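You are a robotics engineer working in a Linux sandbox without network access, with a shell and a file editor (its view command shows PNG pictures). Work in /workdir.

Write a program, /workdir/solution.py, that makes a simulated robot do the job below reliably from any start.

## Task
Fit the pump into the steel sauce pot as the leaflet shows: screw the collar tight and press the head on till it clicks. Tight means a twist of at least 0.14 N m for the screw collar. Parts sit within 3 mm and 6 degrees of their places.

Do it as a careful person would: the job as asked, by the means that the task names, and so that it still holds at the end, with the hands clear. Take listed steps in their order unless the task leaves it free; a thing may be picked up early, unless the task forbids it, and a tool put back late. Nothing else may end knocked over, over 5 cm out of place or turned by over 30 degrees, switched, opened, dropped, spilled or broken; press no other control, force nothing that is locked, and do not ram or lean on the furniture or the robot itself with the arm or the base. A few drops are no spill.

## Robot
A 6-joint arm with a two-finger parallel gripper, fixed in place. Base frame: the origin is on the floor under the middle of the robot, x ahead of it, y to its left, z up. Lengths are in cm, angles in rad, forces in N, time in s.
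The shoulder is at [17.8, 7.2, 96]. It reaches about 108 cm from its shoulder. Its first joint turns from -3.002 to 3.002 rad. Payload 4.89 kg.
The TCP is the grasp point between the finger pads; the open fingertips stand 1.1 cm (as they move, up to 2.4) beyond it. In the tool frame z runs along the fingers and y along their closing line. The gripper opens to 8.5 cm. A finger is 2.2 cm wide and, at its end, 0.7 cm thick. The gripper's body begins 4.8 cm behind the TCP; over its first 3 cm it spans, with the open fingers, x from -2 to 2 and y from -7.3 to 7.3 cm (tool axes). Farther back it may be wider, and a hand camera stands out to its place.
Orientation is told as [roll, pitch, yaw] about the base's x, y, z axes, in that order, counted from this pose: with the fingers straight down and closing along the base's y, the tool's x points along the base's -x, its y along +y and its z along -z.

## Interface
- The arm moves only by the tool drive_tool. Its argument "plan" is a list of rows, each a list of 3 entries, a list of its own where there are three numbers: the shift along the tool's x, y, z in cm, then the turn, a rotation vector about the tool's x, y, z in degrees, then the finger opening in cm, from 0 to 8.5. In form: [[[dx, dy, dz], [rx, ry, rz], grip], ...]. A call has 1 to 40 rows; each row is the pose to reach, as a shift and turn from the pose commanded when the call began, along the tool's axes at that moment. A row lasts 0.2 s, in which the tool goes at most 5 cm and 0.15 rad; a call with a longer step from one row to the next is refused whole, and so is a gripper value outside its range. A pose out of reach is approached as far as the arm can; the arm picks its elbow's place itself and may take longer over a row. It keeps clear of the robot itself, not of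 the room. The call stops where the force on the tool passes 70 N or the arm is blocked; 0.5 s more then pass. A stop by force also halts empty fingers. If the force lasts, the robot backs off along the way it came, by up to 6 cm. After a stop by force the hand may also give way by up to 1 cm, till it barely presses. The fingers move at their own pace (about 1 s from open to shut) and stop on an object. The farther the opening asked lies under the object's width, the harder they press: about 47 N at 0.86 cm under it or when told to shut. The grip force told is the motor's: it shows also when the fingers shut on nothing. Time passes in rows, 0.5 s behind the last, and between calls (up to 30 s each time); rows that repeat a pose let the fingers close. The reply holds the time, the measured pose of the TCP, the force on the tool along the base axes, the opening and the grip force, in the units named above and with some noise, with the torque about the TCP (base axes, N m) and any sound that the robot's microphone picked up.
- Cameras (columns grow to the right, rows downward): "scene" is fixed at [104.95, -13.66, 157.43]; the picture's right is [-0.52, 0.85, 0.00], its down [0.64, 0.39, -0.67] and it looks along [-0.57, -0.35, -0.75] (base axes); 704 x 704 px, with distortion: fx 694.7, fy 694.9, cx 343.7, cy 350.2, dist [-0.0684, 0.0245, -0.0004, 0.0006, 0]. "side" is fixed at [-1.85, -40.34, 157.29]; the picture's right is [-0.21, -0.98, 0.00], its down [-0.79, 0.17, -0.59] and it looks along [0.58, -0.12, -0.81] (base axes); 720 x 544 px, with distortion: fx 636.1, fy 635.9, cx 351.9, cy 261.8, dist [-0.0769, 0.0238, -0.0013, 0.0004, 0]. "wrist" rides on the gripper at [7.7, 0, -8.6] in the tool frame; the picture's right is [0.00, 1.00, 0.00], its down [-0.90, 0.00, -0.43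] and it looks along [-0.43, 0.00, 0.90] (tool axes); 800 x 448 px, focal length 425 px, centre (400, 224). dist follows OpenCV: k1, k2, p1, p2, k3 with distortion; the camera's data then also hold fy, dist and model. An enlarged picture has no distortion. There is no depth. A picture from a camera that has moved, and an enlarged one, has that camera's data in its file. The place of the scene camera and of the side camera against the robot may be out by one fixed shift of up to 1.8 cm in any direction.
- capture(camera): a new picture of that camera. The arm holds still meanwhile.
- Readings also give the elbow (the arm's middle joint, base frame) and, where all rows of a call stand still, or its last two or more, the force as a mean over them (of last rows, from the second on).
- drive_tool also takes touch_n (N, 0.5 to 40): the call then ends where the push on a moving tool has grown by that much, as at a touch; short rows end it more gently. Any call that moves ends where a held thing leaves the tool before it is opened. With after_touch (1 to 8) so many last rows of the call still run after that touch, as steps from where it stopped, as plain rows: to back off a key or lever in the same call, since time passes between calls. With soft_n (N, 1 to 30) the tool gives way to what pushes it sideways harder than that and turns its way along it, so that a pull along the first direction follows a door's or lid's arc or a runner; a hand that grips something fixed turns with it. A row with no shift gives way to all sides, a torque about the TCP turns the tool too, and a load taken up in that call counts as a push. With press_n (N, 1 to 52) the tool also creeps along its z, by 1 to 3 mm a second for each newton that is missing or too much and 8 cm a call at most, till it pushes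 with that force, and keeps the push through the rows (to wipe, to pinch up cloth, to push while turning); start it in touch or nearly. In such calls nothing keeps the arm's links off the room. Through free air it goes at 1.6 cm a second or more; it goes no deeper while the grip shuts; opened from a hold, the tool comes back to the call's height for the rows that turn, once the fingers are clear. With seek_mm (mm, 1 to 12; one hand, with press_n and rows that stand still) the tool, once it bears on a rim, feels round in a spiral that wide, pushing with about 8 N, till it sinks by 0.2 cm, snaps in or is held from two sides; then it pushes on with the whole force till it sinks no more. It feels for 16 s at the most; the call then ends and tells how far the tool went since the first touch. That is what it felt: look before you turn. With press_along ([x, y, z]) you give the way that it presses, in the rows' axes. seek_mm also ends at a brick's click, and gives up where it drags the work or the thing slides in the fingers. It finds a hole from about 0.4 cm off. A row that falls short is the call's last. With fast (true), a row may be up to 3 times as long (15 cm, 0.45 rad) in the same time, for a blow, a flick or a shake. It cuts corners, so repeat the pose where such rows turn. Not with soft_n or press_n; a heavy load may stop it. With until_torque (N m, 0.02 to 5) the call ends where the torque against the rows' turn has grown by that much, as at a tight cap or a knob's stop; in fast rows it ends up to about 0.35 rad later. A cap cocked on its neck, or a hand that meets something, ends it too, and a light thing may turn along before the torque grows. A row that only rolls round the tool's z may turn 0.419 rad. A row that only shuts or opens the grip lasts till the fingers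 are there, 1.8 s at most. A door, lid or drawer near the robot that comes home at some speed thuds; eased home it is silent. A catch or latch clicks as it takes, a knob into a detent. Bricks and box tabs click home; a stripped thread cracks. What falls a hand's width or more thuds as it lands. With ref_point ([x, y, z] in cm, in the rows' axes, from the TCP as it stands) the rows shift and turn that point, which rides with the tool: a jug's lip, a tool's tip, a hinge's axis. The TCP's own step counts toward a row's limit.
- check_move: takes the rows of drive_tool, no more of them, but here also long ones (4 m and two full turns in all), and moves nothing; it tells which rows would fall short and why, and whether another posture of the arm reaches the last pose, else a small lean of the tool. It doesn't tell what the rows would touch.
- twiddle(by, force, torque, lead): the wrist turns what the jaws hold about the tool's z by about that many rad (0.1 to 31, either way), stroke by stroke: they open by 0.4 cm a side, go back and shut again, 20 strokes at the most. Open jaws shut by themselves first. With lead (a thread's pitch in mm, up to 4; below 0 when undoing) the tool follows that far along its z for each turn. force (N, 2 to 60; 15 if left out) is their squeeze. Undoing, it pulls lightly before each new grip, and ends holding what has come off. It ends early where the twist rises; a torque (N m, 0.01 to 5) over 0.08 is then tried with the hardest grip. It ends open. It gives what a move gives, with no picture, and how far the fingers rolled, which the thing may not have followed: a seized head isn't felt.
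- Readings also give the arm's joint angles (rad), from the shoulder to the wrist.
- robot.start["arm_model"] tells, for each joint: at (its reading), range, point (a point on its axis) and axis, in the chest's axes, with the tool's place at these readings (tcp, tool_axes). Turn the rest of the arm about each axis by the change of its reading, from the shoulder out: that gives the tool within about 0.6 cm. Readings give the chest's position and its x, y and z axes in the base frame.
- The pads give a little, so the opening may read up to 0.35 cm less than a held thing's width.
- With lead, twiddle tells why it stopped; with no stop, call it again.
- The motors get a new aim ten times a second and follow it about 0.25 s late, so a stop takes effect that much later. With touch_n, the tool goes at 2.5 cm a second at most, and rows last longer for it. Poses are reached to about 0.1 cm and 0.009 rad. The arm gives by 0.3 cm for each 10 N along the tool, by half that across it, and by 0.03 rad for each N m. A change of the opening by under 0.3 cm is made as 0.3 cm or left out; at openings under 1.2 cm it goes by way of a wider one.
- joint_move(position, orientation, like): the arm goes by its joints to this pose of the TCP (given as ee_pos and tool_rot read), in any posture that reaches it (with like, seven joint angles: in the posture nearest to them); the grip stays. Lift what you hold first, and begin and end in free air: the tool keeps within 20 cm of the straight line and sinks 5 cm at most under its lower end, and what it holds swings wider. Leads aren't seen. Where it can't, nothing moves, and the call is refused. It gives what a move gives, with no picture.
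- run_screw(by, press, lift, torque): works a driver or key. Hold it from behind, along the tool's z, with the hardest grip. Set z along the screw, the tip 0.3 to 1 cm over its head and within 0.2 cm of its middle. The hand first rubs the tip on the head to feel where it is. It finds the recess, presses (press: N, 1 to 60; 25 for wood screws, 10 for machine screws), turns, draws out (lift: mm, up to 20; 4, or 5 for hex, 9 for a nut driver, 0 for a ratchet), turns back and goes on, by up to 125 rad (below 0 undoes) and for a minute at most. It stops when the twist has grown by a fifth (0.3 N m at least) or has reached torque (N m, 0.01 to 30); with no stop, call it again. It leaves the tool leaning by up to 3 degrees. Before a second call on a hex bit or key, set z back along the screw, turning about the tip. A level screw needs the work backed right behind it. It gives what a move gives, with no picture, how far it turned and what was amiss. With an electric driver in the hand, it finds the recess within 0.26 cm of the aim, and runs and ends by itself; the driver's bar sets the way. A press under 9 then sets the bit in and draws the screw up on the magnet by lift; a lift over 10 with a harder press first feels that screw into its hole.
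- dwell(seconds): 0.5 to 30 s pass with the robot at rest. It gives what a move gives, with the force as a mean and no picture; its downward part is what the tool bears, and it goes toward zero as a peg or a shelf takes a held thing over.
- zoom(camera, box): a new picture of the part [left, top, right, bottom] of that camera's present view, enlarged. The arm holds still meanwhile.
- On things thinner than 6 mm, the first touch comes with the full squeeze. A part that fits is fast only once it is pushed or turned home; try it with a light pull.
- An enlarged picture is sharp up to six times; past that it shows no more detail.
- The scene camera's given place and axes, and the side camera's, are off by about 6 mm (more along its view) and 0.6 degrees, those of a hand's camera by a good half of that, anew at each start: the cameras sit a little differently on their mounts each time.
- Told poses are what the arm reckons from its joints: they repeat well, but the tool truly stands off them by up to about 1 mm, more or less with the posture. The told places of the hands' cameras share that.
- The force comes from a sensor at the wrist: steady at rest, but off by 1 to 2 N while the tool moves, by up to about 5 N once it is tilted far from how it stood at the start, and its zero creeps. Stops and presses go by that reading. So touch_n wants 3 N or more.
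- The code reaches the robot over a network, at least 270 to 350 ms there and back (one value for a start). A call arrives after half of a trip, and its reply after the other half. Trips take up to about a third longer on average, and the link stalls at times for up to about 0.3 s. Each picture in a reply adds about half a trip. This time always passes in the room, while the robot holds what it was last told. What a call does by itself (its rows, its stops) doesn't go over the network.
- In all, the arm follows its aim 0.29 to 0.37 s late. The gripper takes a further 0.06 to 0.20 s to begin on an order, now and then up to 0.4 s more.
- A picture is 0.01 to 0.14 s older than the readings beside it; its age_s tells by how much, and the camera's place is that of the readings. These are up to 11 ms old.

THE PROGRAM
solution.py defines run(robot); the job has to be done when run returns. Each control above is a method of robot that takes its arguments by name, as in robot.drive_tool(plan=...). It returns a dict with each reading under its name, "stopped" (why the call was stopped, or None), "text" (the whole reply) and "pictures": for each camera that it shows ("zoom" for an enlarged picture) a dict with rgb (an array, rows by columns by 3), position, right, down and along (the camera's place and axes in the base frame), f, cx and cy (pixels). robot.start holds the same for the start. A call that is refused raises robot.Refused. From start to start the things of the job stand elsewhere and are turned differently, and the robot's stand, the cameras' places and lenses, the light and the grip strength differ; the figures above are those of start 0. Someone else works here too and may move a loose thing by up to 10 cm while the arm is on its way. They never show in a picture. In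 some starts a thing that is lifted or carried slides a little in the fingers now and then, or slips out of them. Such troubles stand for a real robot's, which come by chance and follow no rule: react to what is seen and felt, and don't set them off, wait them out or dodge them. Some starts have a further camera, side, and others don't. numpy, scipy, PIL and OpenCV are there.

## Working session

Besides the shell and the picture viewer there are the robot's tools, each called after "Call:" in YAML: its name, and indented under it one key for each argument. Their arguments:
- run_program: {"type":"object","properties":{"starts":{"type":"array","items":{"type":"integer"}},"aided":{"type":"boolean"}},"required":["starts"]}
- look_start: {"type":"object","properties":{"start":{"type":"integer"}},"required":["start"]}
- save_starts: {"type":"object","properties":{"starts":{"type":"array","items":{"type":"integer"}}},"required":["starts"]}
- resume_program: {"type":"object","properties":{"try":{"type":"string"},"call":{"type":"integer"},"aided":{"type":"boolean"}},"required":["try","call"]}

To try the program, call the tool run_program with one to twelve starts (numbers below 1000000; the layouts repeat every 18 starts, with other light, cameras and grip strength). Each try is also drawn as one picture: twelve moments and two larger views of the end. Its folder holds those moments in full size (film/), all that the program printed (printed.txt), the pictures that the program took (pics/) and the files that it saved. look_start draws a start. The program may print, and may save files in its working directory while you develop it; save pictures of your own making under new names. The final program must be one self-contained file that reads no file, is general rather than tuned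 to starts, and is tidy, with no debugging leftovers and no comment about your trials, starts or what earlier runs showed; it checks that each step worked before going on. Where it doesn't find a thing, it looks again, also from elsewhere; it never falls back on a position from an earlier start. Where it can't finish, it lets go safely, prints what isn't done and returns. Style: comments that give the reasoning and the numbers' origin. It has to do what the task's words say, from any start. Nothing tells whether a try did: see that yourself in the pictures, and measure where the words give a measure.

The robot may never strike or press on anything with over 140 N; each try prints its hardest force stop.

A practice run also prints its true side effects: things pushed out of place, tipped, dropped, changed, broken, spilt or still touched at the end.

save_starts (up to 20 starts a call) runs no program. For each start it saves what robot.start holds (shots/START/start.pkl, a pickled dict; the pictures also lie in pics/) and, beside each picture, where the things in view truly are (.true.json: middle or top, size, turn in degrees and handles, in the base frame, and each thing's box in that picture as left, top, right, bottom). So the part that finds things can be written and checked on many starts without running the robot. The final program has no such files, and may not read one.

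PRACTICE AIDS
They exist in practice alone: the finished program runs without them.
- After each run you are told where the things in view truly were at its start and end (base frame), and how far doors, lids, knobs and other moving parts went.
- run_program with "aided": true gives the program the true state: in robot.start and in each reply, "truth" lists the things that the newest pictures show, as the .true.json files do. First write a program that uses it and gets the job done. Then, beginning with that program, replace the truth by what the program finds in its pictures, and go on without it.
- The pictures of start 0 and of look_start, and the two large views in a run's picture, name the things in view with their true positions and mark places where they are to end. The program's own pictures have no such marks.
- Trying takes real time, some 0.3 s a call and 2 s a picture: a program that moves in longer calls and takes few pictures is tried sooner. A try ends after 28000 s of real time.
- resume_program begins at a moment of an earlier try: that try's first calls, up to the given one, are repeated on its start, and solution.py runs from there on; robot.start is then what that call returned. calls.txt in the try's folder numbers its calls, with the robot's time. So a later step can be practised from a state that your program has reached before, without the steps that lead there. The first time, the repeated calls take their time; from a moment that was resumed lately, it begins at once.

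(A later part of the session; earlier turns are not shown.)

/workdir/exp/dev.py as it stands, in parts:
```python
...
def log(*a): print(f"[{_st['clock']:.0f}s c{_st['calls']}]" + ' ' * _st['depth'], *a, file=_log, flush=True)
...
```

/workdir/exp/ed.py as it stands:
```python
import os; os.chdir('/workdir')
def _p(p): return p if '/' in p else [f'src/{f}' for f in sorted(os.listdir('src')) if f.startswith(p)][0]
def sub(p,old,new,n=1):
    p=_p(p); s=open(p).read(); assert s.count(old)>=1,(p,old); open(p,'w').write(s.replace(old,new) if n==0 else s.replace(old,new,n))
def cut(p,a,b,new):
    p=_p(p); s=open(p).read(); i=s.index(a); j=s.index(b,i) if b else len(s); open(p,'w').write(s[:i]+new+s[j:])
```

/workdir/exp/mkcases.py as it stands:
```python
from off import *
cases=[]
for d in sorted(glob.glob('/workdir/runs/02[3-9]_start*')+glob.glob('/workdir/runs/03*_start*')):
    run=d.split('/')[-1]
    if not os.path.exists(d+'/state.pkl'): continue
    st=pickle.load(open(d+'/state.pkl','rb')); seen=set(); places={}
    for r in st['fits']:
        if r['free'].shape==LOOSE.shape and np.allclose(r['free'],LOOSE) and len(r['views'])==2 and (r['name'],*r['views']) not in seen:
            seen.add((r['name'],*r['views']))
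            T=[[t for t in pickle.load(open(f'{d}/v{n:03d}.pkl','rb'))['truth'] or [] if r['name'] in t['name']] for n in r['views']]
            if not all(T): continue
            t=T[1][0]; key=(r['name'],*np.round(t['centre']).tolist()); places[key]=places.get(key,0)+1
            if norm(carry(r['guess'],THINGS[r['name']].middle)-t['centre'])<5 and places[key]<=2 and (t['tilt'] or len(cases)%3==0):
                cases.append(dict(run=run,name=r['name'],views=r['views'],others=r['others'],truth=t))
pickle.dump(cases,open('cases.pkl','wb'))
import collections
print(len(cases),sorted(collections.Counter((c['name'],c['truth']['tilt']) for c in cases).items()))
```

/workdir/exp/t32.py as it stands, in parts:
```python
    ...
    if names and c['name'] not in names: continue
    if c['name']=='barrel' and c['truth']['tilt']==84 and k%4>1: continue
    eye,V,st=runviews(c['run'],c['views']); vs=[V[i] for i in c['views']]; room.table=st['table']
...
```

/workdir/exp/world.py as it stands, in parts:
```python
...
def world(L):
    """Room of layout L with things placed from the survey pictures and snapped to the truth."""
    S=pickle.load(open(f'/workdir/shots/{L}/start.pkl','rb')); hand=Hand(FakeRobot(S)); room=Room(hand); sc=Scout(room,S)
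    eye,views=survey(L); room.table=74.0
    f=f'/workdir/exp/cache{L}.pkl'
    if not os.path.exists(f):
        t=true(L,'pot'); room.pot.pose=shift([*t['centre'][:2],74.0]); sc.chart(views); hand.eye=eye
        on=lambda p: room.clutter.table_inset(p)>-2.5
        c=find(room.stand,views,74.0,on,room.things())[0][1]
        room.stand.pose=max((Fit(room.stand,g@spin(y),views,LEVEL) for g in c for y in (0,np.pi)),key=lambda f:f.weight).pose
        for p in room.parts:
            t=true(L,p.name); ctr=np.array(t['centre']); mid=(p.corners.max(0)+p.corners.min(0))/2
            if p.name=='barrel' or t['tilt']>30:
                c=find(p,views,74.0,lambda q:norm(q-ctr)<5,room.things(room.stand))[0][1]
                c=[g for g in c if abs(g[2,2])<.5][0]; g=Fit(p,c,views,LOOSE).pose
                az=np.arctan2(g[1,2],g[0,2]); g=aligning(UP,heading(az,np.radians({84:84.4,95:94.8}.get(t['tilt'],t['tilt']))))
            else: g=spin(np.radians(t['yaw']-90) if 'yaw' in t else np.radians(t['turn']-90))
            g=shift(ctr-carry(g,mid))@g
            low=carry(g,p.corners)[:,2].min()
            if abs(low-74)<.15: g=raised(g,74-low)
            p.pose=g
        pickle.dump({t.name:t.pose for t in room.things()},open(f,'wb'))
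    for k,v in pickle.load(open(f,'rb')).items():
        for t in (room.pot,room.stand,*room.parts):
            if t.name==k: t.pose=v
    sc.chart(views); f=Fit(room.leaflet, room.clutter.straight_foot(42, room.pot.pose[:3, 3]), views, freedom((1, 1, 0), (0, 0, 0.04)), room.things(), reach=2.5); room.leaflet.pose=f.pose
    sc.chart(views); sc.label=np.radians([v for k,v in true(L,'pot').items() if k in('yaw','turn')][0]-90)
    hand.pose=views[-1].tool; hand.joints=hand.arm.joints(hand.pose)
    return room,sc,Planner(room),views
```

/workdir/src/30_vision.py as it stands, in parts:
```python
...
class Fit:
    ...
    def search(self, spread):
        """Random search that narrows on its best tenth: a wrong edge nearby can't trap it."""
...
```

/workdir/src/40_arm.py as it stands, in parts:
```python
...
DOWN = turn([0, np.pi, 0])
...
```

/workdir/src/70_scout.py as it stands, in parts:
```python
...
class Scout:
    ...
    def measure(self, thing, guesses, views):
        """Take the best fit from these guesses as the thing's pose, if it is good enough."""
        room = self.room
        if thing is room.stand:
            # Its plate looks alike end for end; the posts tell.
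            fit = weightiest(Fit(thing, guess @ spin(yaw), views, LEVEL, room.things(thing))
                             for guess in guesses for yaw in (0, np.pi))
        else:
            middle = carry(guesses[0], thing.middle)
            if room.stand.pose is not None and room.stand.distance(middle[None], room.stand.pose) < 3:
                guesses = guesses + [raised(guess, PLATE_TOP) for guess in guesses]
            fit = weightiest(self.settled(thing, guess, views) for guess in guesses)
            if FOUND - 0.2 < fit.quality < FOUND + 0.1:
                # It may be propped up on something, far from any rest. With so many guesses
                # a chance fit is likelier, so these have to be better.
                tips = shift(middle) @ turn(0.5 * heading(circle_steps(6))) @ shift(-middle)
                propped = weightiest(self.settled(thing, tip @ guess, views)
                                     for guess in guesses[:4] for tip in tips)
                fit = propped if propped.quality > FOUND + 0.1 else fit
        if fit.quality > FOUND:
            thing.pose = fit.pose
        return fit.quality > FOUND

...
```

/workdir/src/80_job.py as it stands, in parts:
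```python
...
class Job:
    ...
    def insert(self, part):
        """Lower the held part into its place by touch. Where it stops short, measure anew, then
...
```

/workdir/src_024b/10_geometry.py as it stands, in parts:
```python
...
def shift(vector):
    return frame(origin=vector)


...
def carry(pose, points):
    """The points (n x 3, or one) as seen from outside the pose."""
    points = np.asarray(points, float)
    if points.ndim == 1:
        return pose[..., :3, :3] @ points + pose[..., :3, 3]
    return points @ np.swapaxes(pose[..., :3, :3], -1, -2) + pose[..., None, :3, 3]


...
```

View /workdir/view/a.png

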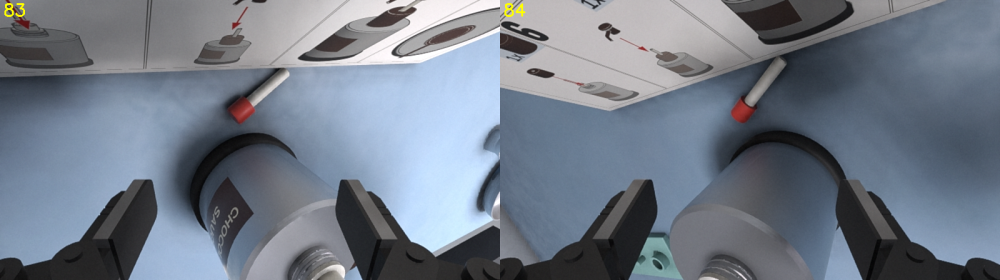

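```bash
cd /workdir && cat > exp/slips.py <<'E'
import glob,re,sys,collections
tot=collections.Counter(); bad=collections.defaultdict(list)
for f in sorted(sum([glob.glob(f'/workdir/runs/{p}*/log.txt') for p in sys.argv[1:]],[])):
    key=None; prev=''
    for l in open(f):
        m=re.search(r'c(\d+)\] *> take (\w+) <.*?tilt([\d.]+).*?> <\[(.*?)\] tilt([\d.]+).*?> ([\d.]+)',l)
        if m: key=(m[2],'lie' if float(m[3])>30 else 'up',180-round(float(m[5])),m[6]); tot[key]+=1; c0=int(m[1])
        if '!!' in l and 'slipped' in l:
            if 'INJ' in prev: tot[key]-=1
            else:
                r=re.search(r'c(\d+)\] *drive (\d+).*row (\d+)',prev); bad[key].append(f.split('/')[3][1:].replace('_start',':')+(f'({r[3]}/{r[2]})' if r else '(?)'))
        prev=l
for k in sorted(tot):
    if bad[k] or tot[k]>5: print(k,len(bad[k]),'/',tot[k],*bad[k])
E
python exp/slips.py 019 02
```

```text
('barrel', 'lie', 54, '2.52') 7 / 61 19:15(4/4) 19:15(9/29) 24:118(8/35) 25:128(4/4) 25:128(9/27) 26:134(15/26) 26:137(18/18)
('barrel', 'lie', 70, '2.52') 0 / 9
('barrel', 'lie', 90, '0.80') 1 / 2 26:137(40/40)
('barrel', 'lie', 90, '2.52') 2 / 25 25:123(23/31) 28:140(4/4)
('barrel', 'lie', 110, '0.80') 1 / 3 25:126(39/40)
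('collar', 'lie', 54, '4.90') 1 / 4 26:132(9/23)
('collar', 'lie', 135, '4.90') 0 / 9
('collar', 'up', 0, '4.90') 0 / 50
('head', 'lie', 45, '3.76') 0 / 9
('head', 'lie', 126, '2.48') 2 / 4 28:141(19/25) 28:145(20/40)
('head', 'lie', 135, '2.48') 1 / 4 28:140(12/28)
('head', 'up', 0, '3.76') 2 / 40 23:105(5/16) 28:141(8/13)
('plunger', 'lie', 45, '1.00') 1 / 13 28:140(7/28)
('plunger', 'lie', 54, '1.00') 1 / 6 24:118(9/17)
('plunger', 'lie', 90, '1.00') 1 / 7 28:145(12/24)
('plunger', 'up', 0, '1.00') 1 / 31 24:118(13/17)
('plunger', 'up', 12, '1.00') 0 / 7
('spring', 'lie', 36, '1.56') 1 / 6 27:137(4/4)
('spring', 'lie', 45, '1.56') 2 / 5 26:134(7/22) 27:137(11/40)
('spring', 'lie', 110, '1.56') 2 / 2 28:149(11/38) 28:149(7/17)
('spring', 'up', 0, '1.56') 2 / 33 19:17(4/4) 23:105(12/17)
('spring', 'up', 25, '1.56') 0 / 6
```

```bash
cd /workdir && python - <<'E'
import sys; sys.path.insert(0,'/workdir/exp')
from ed import *
sub('70','''            middle = carry(guesses[0], thing.middle)
''','''            middle = carry(guesses[0], thing.middle)
            if thing.name == "collar":     # its outline, too; the bore tells
                guesses = guesses + [guess @ shift(2 * thing.middle) @ DOWN for guess in guesses]
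''')
E
cd exp; python mkcases.py; sed -i "s/if c\['name'\]=='barrel' and c\['truth'\]\['tilt'\]==84 and k%4>1: continue/if c['name']=='barrel' and c['truth']['tilt']==84 and k%8>1: continue/" t32.py; (python t32.py 0 2 > /tmp/a.txt &) ; python t32.py 1 2 > /tmp/b.txt; sleep 40; cat /tmp/a.txt /tmp/b.txt
```

```text
267 [(('barrel', 27), 2), (('barrel', 84), 99), (('barrel', 88), 5), (('barrel', 97), 3), (('collar', 0), 10), (('collar', 90), 11), (('collar', 180), 9), (('head', 0), 14), (('head', 77), 11), (('head', 149), 1), (('head', 180), 8), (('plunger', 0), 8), (('plunger', 95), 47), (('spring', 0), 14), (('spring', 90), 25)]
164 026_start137 [53, 54] barrel tilt 27 z 86.8 missed found2 1s
182 027_start137 [13, 14] spring tilt 90 z 74.8 WRONG err0.53 tilt88 7s
97 of 99 238s
27 023_start109 [15, 16] collar tilt 0 z 75.7 missed found1 32s
49 024_start114 [46, 47] spring tilt 90 z 74.8 WRONG err0.39 tilt90 4s
153 026_start135 [183, 184] head tilt 180 z 75.5 WRONG err0.31 tilt179 3s
165 026_start137 [54, 55] barrel tilt 27 z 86.8 missed found2 1s
89 of 93 248s
```

```bash
cd /workdir && awk 'length>100{print substr(FILENAME,5,2)":"FNR": "$0}' src/*.py; sed -n 262,280p src/50_room.py; sed -n 1,14p src/70_scout.py; python -m pyflakes --version; python -m black --version; python -m pycodestyle --version
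```

```text
10:157:             for point in [(x, *corner + share * side) for x in ends] + [(ends[0] + share * length, *corner)]])
10:161:         return np.max([out, abs(points[..., 0]) - self.length / 2, points[..., 2] - self.section[:, 1].max()], 0)
30:123:         other, stand, red = ramp(warmth, 0.07, 0.17), ramp(green, 0.06, 0.12), ramp(-green, 0.13, 0.2)
30:232:             best = np.cbrt(total.max()), shift([(column - play) * step, (row - play) * step, 0]) @ pose
30:297:             edges.append((points, unit(np.roll(pixels, 1, 0) - np.roll(pixels, -1, 0))[:, ::-1] * [1, -1]))
30:373:                 moves = [((view.pixels(carry(p, local), e) - pixels) * normals).sum(1) for p, e in varied]
40:138:         return sum(3 * (norm((tools - goal)[..., :3, 3]) + 20 * norm(turn_of(invert(goal) @ tools)) < 15)
50:155:         pose; -inf out of reach. The gap over the table, which is known best, counts `flat` times."""
50:168:                 around += [self.distance(points, without) - slack, self.clutter.distance(points) - slack,
50:180:         in ever more, and at last by way of an upright hand high over the pot's side of the table."""
50:253:             gaps = self.clearance(tools[batch], hand.opening if hand.part else OPEN, load=self.load())
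50:256:             hidden = np.minimum(self.distance(rays, without), self.clutter.distance(rays) + 1).min(-1) < 0.1
50:257:             totals = np.where(gaps > 1.5, costs[batch] + 2 * hidden.mean(1) + 0.2 * ramp(-gaps, -4, -1.5), np.inf)
50:258:             best = min(best, (totals.min(), tools[batch[totals.argmin()]]), key=lambda entry: entry[0])
60:44:         level = np.interp(degrees, (60, 61, 119, 120), (bottom + corner, halfway, halfway, top - corner))
60:51:             merit = min(contact, 1.6) - 0.6 * slant - 0.4 * rank - 0.2 * abs(aside) * np.cos(slant) ** 2
60:60:         for aside, beyond, flip in itertools.product(np.linspace(-0.7, 0.7, 5), (0, 0.2, 0.4), (1, -1)):
60:76:         merits = merit - 1.5 * np.maximum(around[:, 2, 0], 0) + 0.6 * (not part.lathed) * around[:, 0, 0]
60:121:         order = [k for k in np.argsort(-merit) if np.isfinite(merit[k]) and useful(grasps[index[k]])]
60:131:                     gaps = np.minimum(gaps, self.room.clearance(moved, width + wider, [part], flat=2.5))
60:161:         ends = raised(tools, min(low, part.seat) if part.name == "head" else low), raised(tools, part.entry + 1)
60:231:         leans = turn(np.r_[[0 * UP], 0.35 * heading(circle_steps(8)), 0.7 * heading(circle_steps(8))])
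60:241:             tools = np.concatenate([leans @ spin(azimuth + roll) @ DOWN for roll in circle_steps(4)])
60:243:             tools = np.concatenate([backed(shift(behind + aside * np.cross(UP, way)) @ tools, fingertip(0))
60:247:             gaps = np.min([room.clearance(backed(tools, back), 0, flat=10) for back in (0, STANDOFF)]
60:248:                           + [room.clearance(shift(step) @ tools, 0, [part], flat=10) for step in steps], 0)
60:251:             gain = min(space[-1], 3) + min(room.distance(palm, [part])[0], room.clutter.distance(palm)[0], 8)
60:253:             merit = gain + np.minimum(gaps, 1) - tilt_of(tools) - self.strain(tools) - 1.5 * off_centre
70:33:             camera = frame_of_axes(heading(azimuth, np.pi / 2 - lean), heading(azimuth, np.pi - lean),
70:34:                                    self.arm.shoulder + distance * heading(azimuth) + SURVEY_HEIGHT * UP)
70:92:         views = [self.look(top[None], distance, self.from_side(inward + azimuth, slope), [pot], side=side)
70:107:         """Find the leaflet, the stand and the loose parts in these overviews, the plainest first."""
70:115:         fit = Fit(room.leaflet, room.clutter.straight_foot(LEAFLET_WIDTH, room.pot.pose[:3, 3]), views,
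70:125:             for score, poses in find(part, views, room.table, self.on_table, room.things(room.stand))[:4]:
70:126:                 fit = max((Fit(part, pose, views, LEVEL, room.things(room.stand)) for pose in poses),
70:128:                 leads.append((score + fit.quality - 0.5 - self.unlikeliness(carry(fit.pose, part.middle)),
70:141:         inside = room.clutter.within_large(place) or room.distance(place[None], [room.stand])[0] < 0.3
70:161:             if room.stand.pose is not None and room.stand.distance(middle[None], room.stand.pose) < 3:
70:176:         """The fit of a loose part from one guess; it counts for less where the part can't lie so."""
70:193:         fit.quality -= 0.3 * ramp(max(min(height, room.distance(skin, [part]).min()), -height), 0.15, 0.7)
70:195:         if any(other.distance(carry(fit.pose, [part.middle]), other.pose)[0] < 0.2 for other in others
70:205:             down = carry(spin(np.arctan2(-pose[2, 1], -pose[2, 0]) - np.arctan2(down[1], down[0])), down)
70:218:                         lambda places: abs(norm((places - room.pot.centre)[:, :2]) - 4.5) < 2.2, (), True)
70:229:             found = self.search_near(part, centre, views[-2:]) or self.search_near(part, centre, views[-1:])
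70:230:             if len(views) > 1 and any(self.measure(part, poses, views[-2:]) for _, poses in found[:2]):
70:252:         if any(view.read(view.free, view.pixels(top + ring(POT_RADIUS, 0))).mean() > 0.8 for view in views):
70:264:             guesses = [part.pose] * (not fell) + [lead for lead in part.leads if lead is not part.pose]
70:265:             if effort == 1 or effort == 0 and fell and (part.pose is None or room.over_pot(part, 10)):
70:300:             wall = carry(pot.pose, (POT_RADIUS + 0.3) * heading(azimuth + np.array([-0.6, 0, 0.6])) + 6.5 * UP)
80:55:             for goal in (raised(backed(hand.pose, 3), 2), backed(hand.pose, 3), raised(hand.pose, 3)):
80:85:         fit = Fit(part, pose, [hand.view()], freedom((0.15, 0.15, 0), (0, 0, 0.03 * (not round_from_above))),
80:99:                 and room.clearance((turned @ grasp)[None], width + play, [part], flat=2.5)[0] > 0.2):
80:125:             # It may sit higher in the fingers than is thought; then they meet the table, at the latest.
80:198:         firm, slid = (Fit(part, pose, [view], freedom(*free, hand.pose[:3, :3]), pivot=pads, held=True)
80:227:                 """Near the way in, with the held part well over the table and bare table behind it."""
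80:237:             view = scout.look((foot + (POT_SHOULDER + part.entry) / 2 * UP)[None], 19, cost, room.pump,
80:283:             if touched and part in (self.barrel, self.plunger) and low < height < part.narrows[0] - 1.3:
80:295:             if hand.clicked > clicked or hand.force[2] - rest > (LEVELLING_PRESS if clicked else MOST_PRESS):
80:330:             fit = weightiest([fit] + [Fit(part, tip @ raised(seat, height), views, free, room.things(part),
80:364:             proud = part.pose[2, 3] - room.table - (part.landing if part is self.collar else part.seat)

    def free_spots(self, part):
        """Two places on bare table to lay the part: roomy, well within reach, off the edge."""
        clutter = self.clutter
        cells = clutter.cells[clutter.sure_table()][::3]
        reach = self.arm.out_from_shoulder(cells)[1]
        space = np.min([clutter.distance(cells + 2 * UP), 0.8 * clutter.table_inset(cells)]
                       + [thing.distance(cells + UP, thing.pose) for thing in self.things(part)], 0)
        merit = (np.minimum(space, 13) - 0.3 * np.maximum(abs(reach - 62) - 12, 0)
                 - 0.04 * norm(cells - part.centre))
        first = cells[merit.argmax()]
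        return first, cells[(merit - 100 * (norm(cells - first) < 9)).argmax()]


# --------------------------------------------------------------------------------------
# Looking for things.
# --------------------------------------------------------------------------------------

# Camera places for a survey: azimuth from the work's middle, distance from the first joint,
# lean outward (rad). At 48 cm over the table each view spans about 90 x 45 cm.
SURVEY = [(0.0, 48, 0.3), (-0.33, 46, 0.3), (-0.25, 69, 0.3), (0.28, 69, 0.3), (0.35, 46, 0.3)]
WIDER_SURVEY = [(0.7, 50, 0.2), (0.5, 72, 0.4), (0.03, 76, 0.4), (0.0, 66, -0.1),
                (-0.5, 72, 0.4), (-0.7, 50, 0.2)]
SURVEY_HEIGHT = 26            # over the shoulder: the fingers stay 10 cm over a leaflet
TABLE_BELOW_SHOULDER = 22     # about; the pot gives the table's height exactly
FOUND = 0.55                  # true poses meet 0.7 or more of their edges, wrong ones under 0.45
LOOSE = freedom((0.4, 0.4, 0.5), (0.1, 0.1, 0.12))
python3.13: No module named pyflakes
python3.13: No module named black
python3.13: No module named pycodestyle
```

```bash
cd /workdir && cat src/10_geometry.py
```

```text
import collections
import functools
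import itertools

import cv2
import numpy as np
from scipy import ndimage
from scipy.spatial.transform import Rotation

UP = np.array([0.0, 0.0, 1.0])


# --------------------------------------------------------------------------------------
# Geometry. A pose is a 4 x 4 matrix; most helpers also take stacks of them.
# --------------------------------------------------------------------------------------

def norm(vectors):
    return np.linalg.norm(vectors, axis=-1)


def unit(vectors):
    vectors = np.asarray(vectors, float)
    return vectors / np.maximum(norm(vectors), 1e-9)[..., None]


def angle_between(a, b):
    return np.arccos(np.clip((unit(a) * unit(b)).sum(-1), -1, 1))


def wrap(angle):
    return (angle + np.pi) % (2 * np.pi) - np.pi


def heading(azimuth, slope=np.pi / 2):
    """Unit vector at this azimuth, `slope` away from straight up."""
    azimuth, slope = np.broadcast_arrays(azimuth, slope)
    return np.stack([np.cos(azimuth) * np.sin(slope), np.sin(azimuth) * np.sin(slope),
                     np.cos(slope)], -1)


def circle_steps(count):
    return np.linspace(0, 2 * np.pi, count, endpoint=False)


def frame(rotation=np.eye(3), origin=(0, 0, 0)):
    stack = np.broadcast_shapes(np.shape(rotation)[:-2], np.shape(origin)[:-1])
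    pose = np.zeros(stack + (4, 4))
    pose[..., :3, :3], pose[..., :3, 3], pose[..., 3, 3] = rotation, origin, 1
    return pose


def frame_of_axes(y, z, origin):
    y, z = np.broadcast_arrays(y, z)
    return frame(np.stack([np.cross(y, z), y, z], -1), origin)


def shift(vector):
    return frame(origin=vector)


def turn(vector):
    return frame(Rotation.from_rotvec(np.array(vector, float)).as_matrix())


def spin(angle):
    return turn(np.multiply.outer(angle, UP))


def turn_of(pose):
    return Rotation.from_matrix(pose[..., :3, :3]).as_rotvec()


def invert(pose):
    return np.linalg.inv(pose)


def carry(pose, points):
    """The points (n x 3, or one) as seen from outside the pose."""
    points = np.asarray(points, float)
    if points.ndim == 1:
        return pose[..., :3, :3] @ points + pose[..., :3, 3]
    return points @ np.swapaxes(pose[..., :3, :3], -1, -2) + pose[..., None, :3, 3]


def nudge(step, pivot):
    """Rigid motion: a turn by step[3:6] about the pivot and a shift by step[:3]."""
    return shift(pivot + step[:3]) @ turn(step[3:6]) @ shift(-pivot)


def aligning(start, end):
    """The shortest turn that lays one direction onto another."""
    axis = np.cross(start, end)
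    if norm(axis) < 1e-6:
        axis = np.cross(start, [0.6, 0.8, 0.0])
    return turn(unit(axis) * angle_between(start, end))


def ring(radius, height, count=48):
    return radius * heading(circle_steps(count)) + height * UP


class Cone:
    """A cone's frustum (or a cylinder) between two points."""

    def __init__(self, colour, start, start_radius, end, end_radius):
        self.colour, self.start = colour, np.array(start, float)
        self.axis, self.length = unit(end - self.start), norm(end - self.start)
        self.radii = start_radius, end_radius
        self.corners = self.rings(2, 48)

    def rings(self, count, points_each):
        profile = zip(np.linspace(*self.radii, count), np.linspace(0, self.length, count))
        return carry(shift(self.start) @ aligning(UP, self.axis),
                     np.concatenate([ring(*each, points_each) for each in profile]))

    def skin(self, spacing):
        """Points on the mantle, in rings at most `spacing` apart."""
        return self.rings(int(self.length / spacing) + 2, 16)

    def distance(self, points):
        offset = points - self.start
        along = offset @ self.axis
        across = np.sqrt(np.maximum((offset * offset).sum(-1) - along ** 2, 0))
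        across -= np.interp(along, (0, self.length), self.radii)
        along = np.abs(along - self.length / 2) - self.length / 2
        return (np.hypot(np.maximum(across, 0), np.maximum(along, 0))
                + np.minimum(np.maximum(across, along), 0))


class Box:
    def __init__(self, colour, x, y, z):
        self.colour, self.spans = colour, np.sort([x, y, z])
        self.corners = np.array(list(itertools.product(*self.spans)))

    def distance(self, points):
        out = np.abs(points - self.spans.mean(1)) - np.ptp(self.spans, axis=1) / 2
        return norm(np.maximum(out, 0)) + np.minimum(out.max(-1), 0)

    def skin(self, spacing):
        """Points on the faces, at most `spacing` apart."""
        lines = [np.linspace(a, b, int(np.ceil((b - a) / spacing)) + 1) for a, b in self.spans]
        points = np.array(list(itertools.product(*lines)))
        return points[self.distance(points) > -1e-6]


class Prism:
    """A convex section in y and z, told anticlockwise, drawn out along x."""

    def __init__(self, colour, length, section):
        self.colour, self.length, self.section = colour, length, np.array(section, float)
        sides = np.roll(self.section, -1, 0) - self.section
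        self.normals = unit(sides[:, ::-1] * [1, -1])
        # Points all along its edges, as its true corners may lie behind the camera.
        shares, ends = np.linspace(0, 1, 24), (-length / 2, length / 2)
        self.corners = np.array([
            point for corner, side in zip(self.section, sides) for share in shares
            for point in [(x, *corner + share * side) for x in ends] + [(ends[0] + share * length, *corner)]])

    def distance(self, points):
        out = ((points[..., None, 1:] - self.section) * self.normals).sum(-1).max(-1)
        return np.max([out, abs(points[..., 0]) - self.length / 2, points[..., 2] - self.section[:, 1].max()], 0)


def lathe(colour, *profile, at=(0, 0)):
    """Cones stacked along z, from a profile of (height, radius)."""
    return [Cone(colour, (*at, z0), r0, (*at, z1), r1)
            for (z0, r0), (z1, r1) in zip(profile, profile[1:]) if z1 > z0]
```

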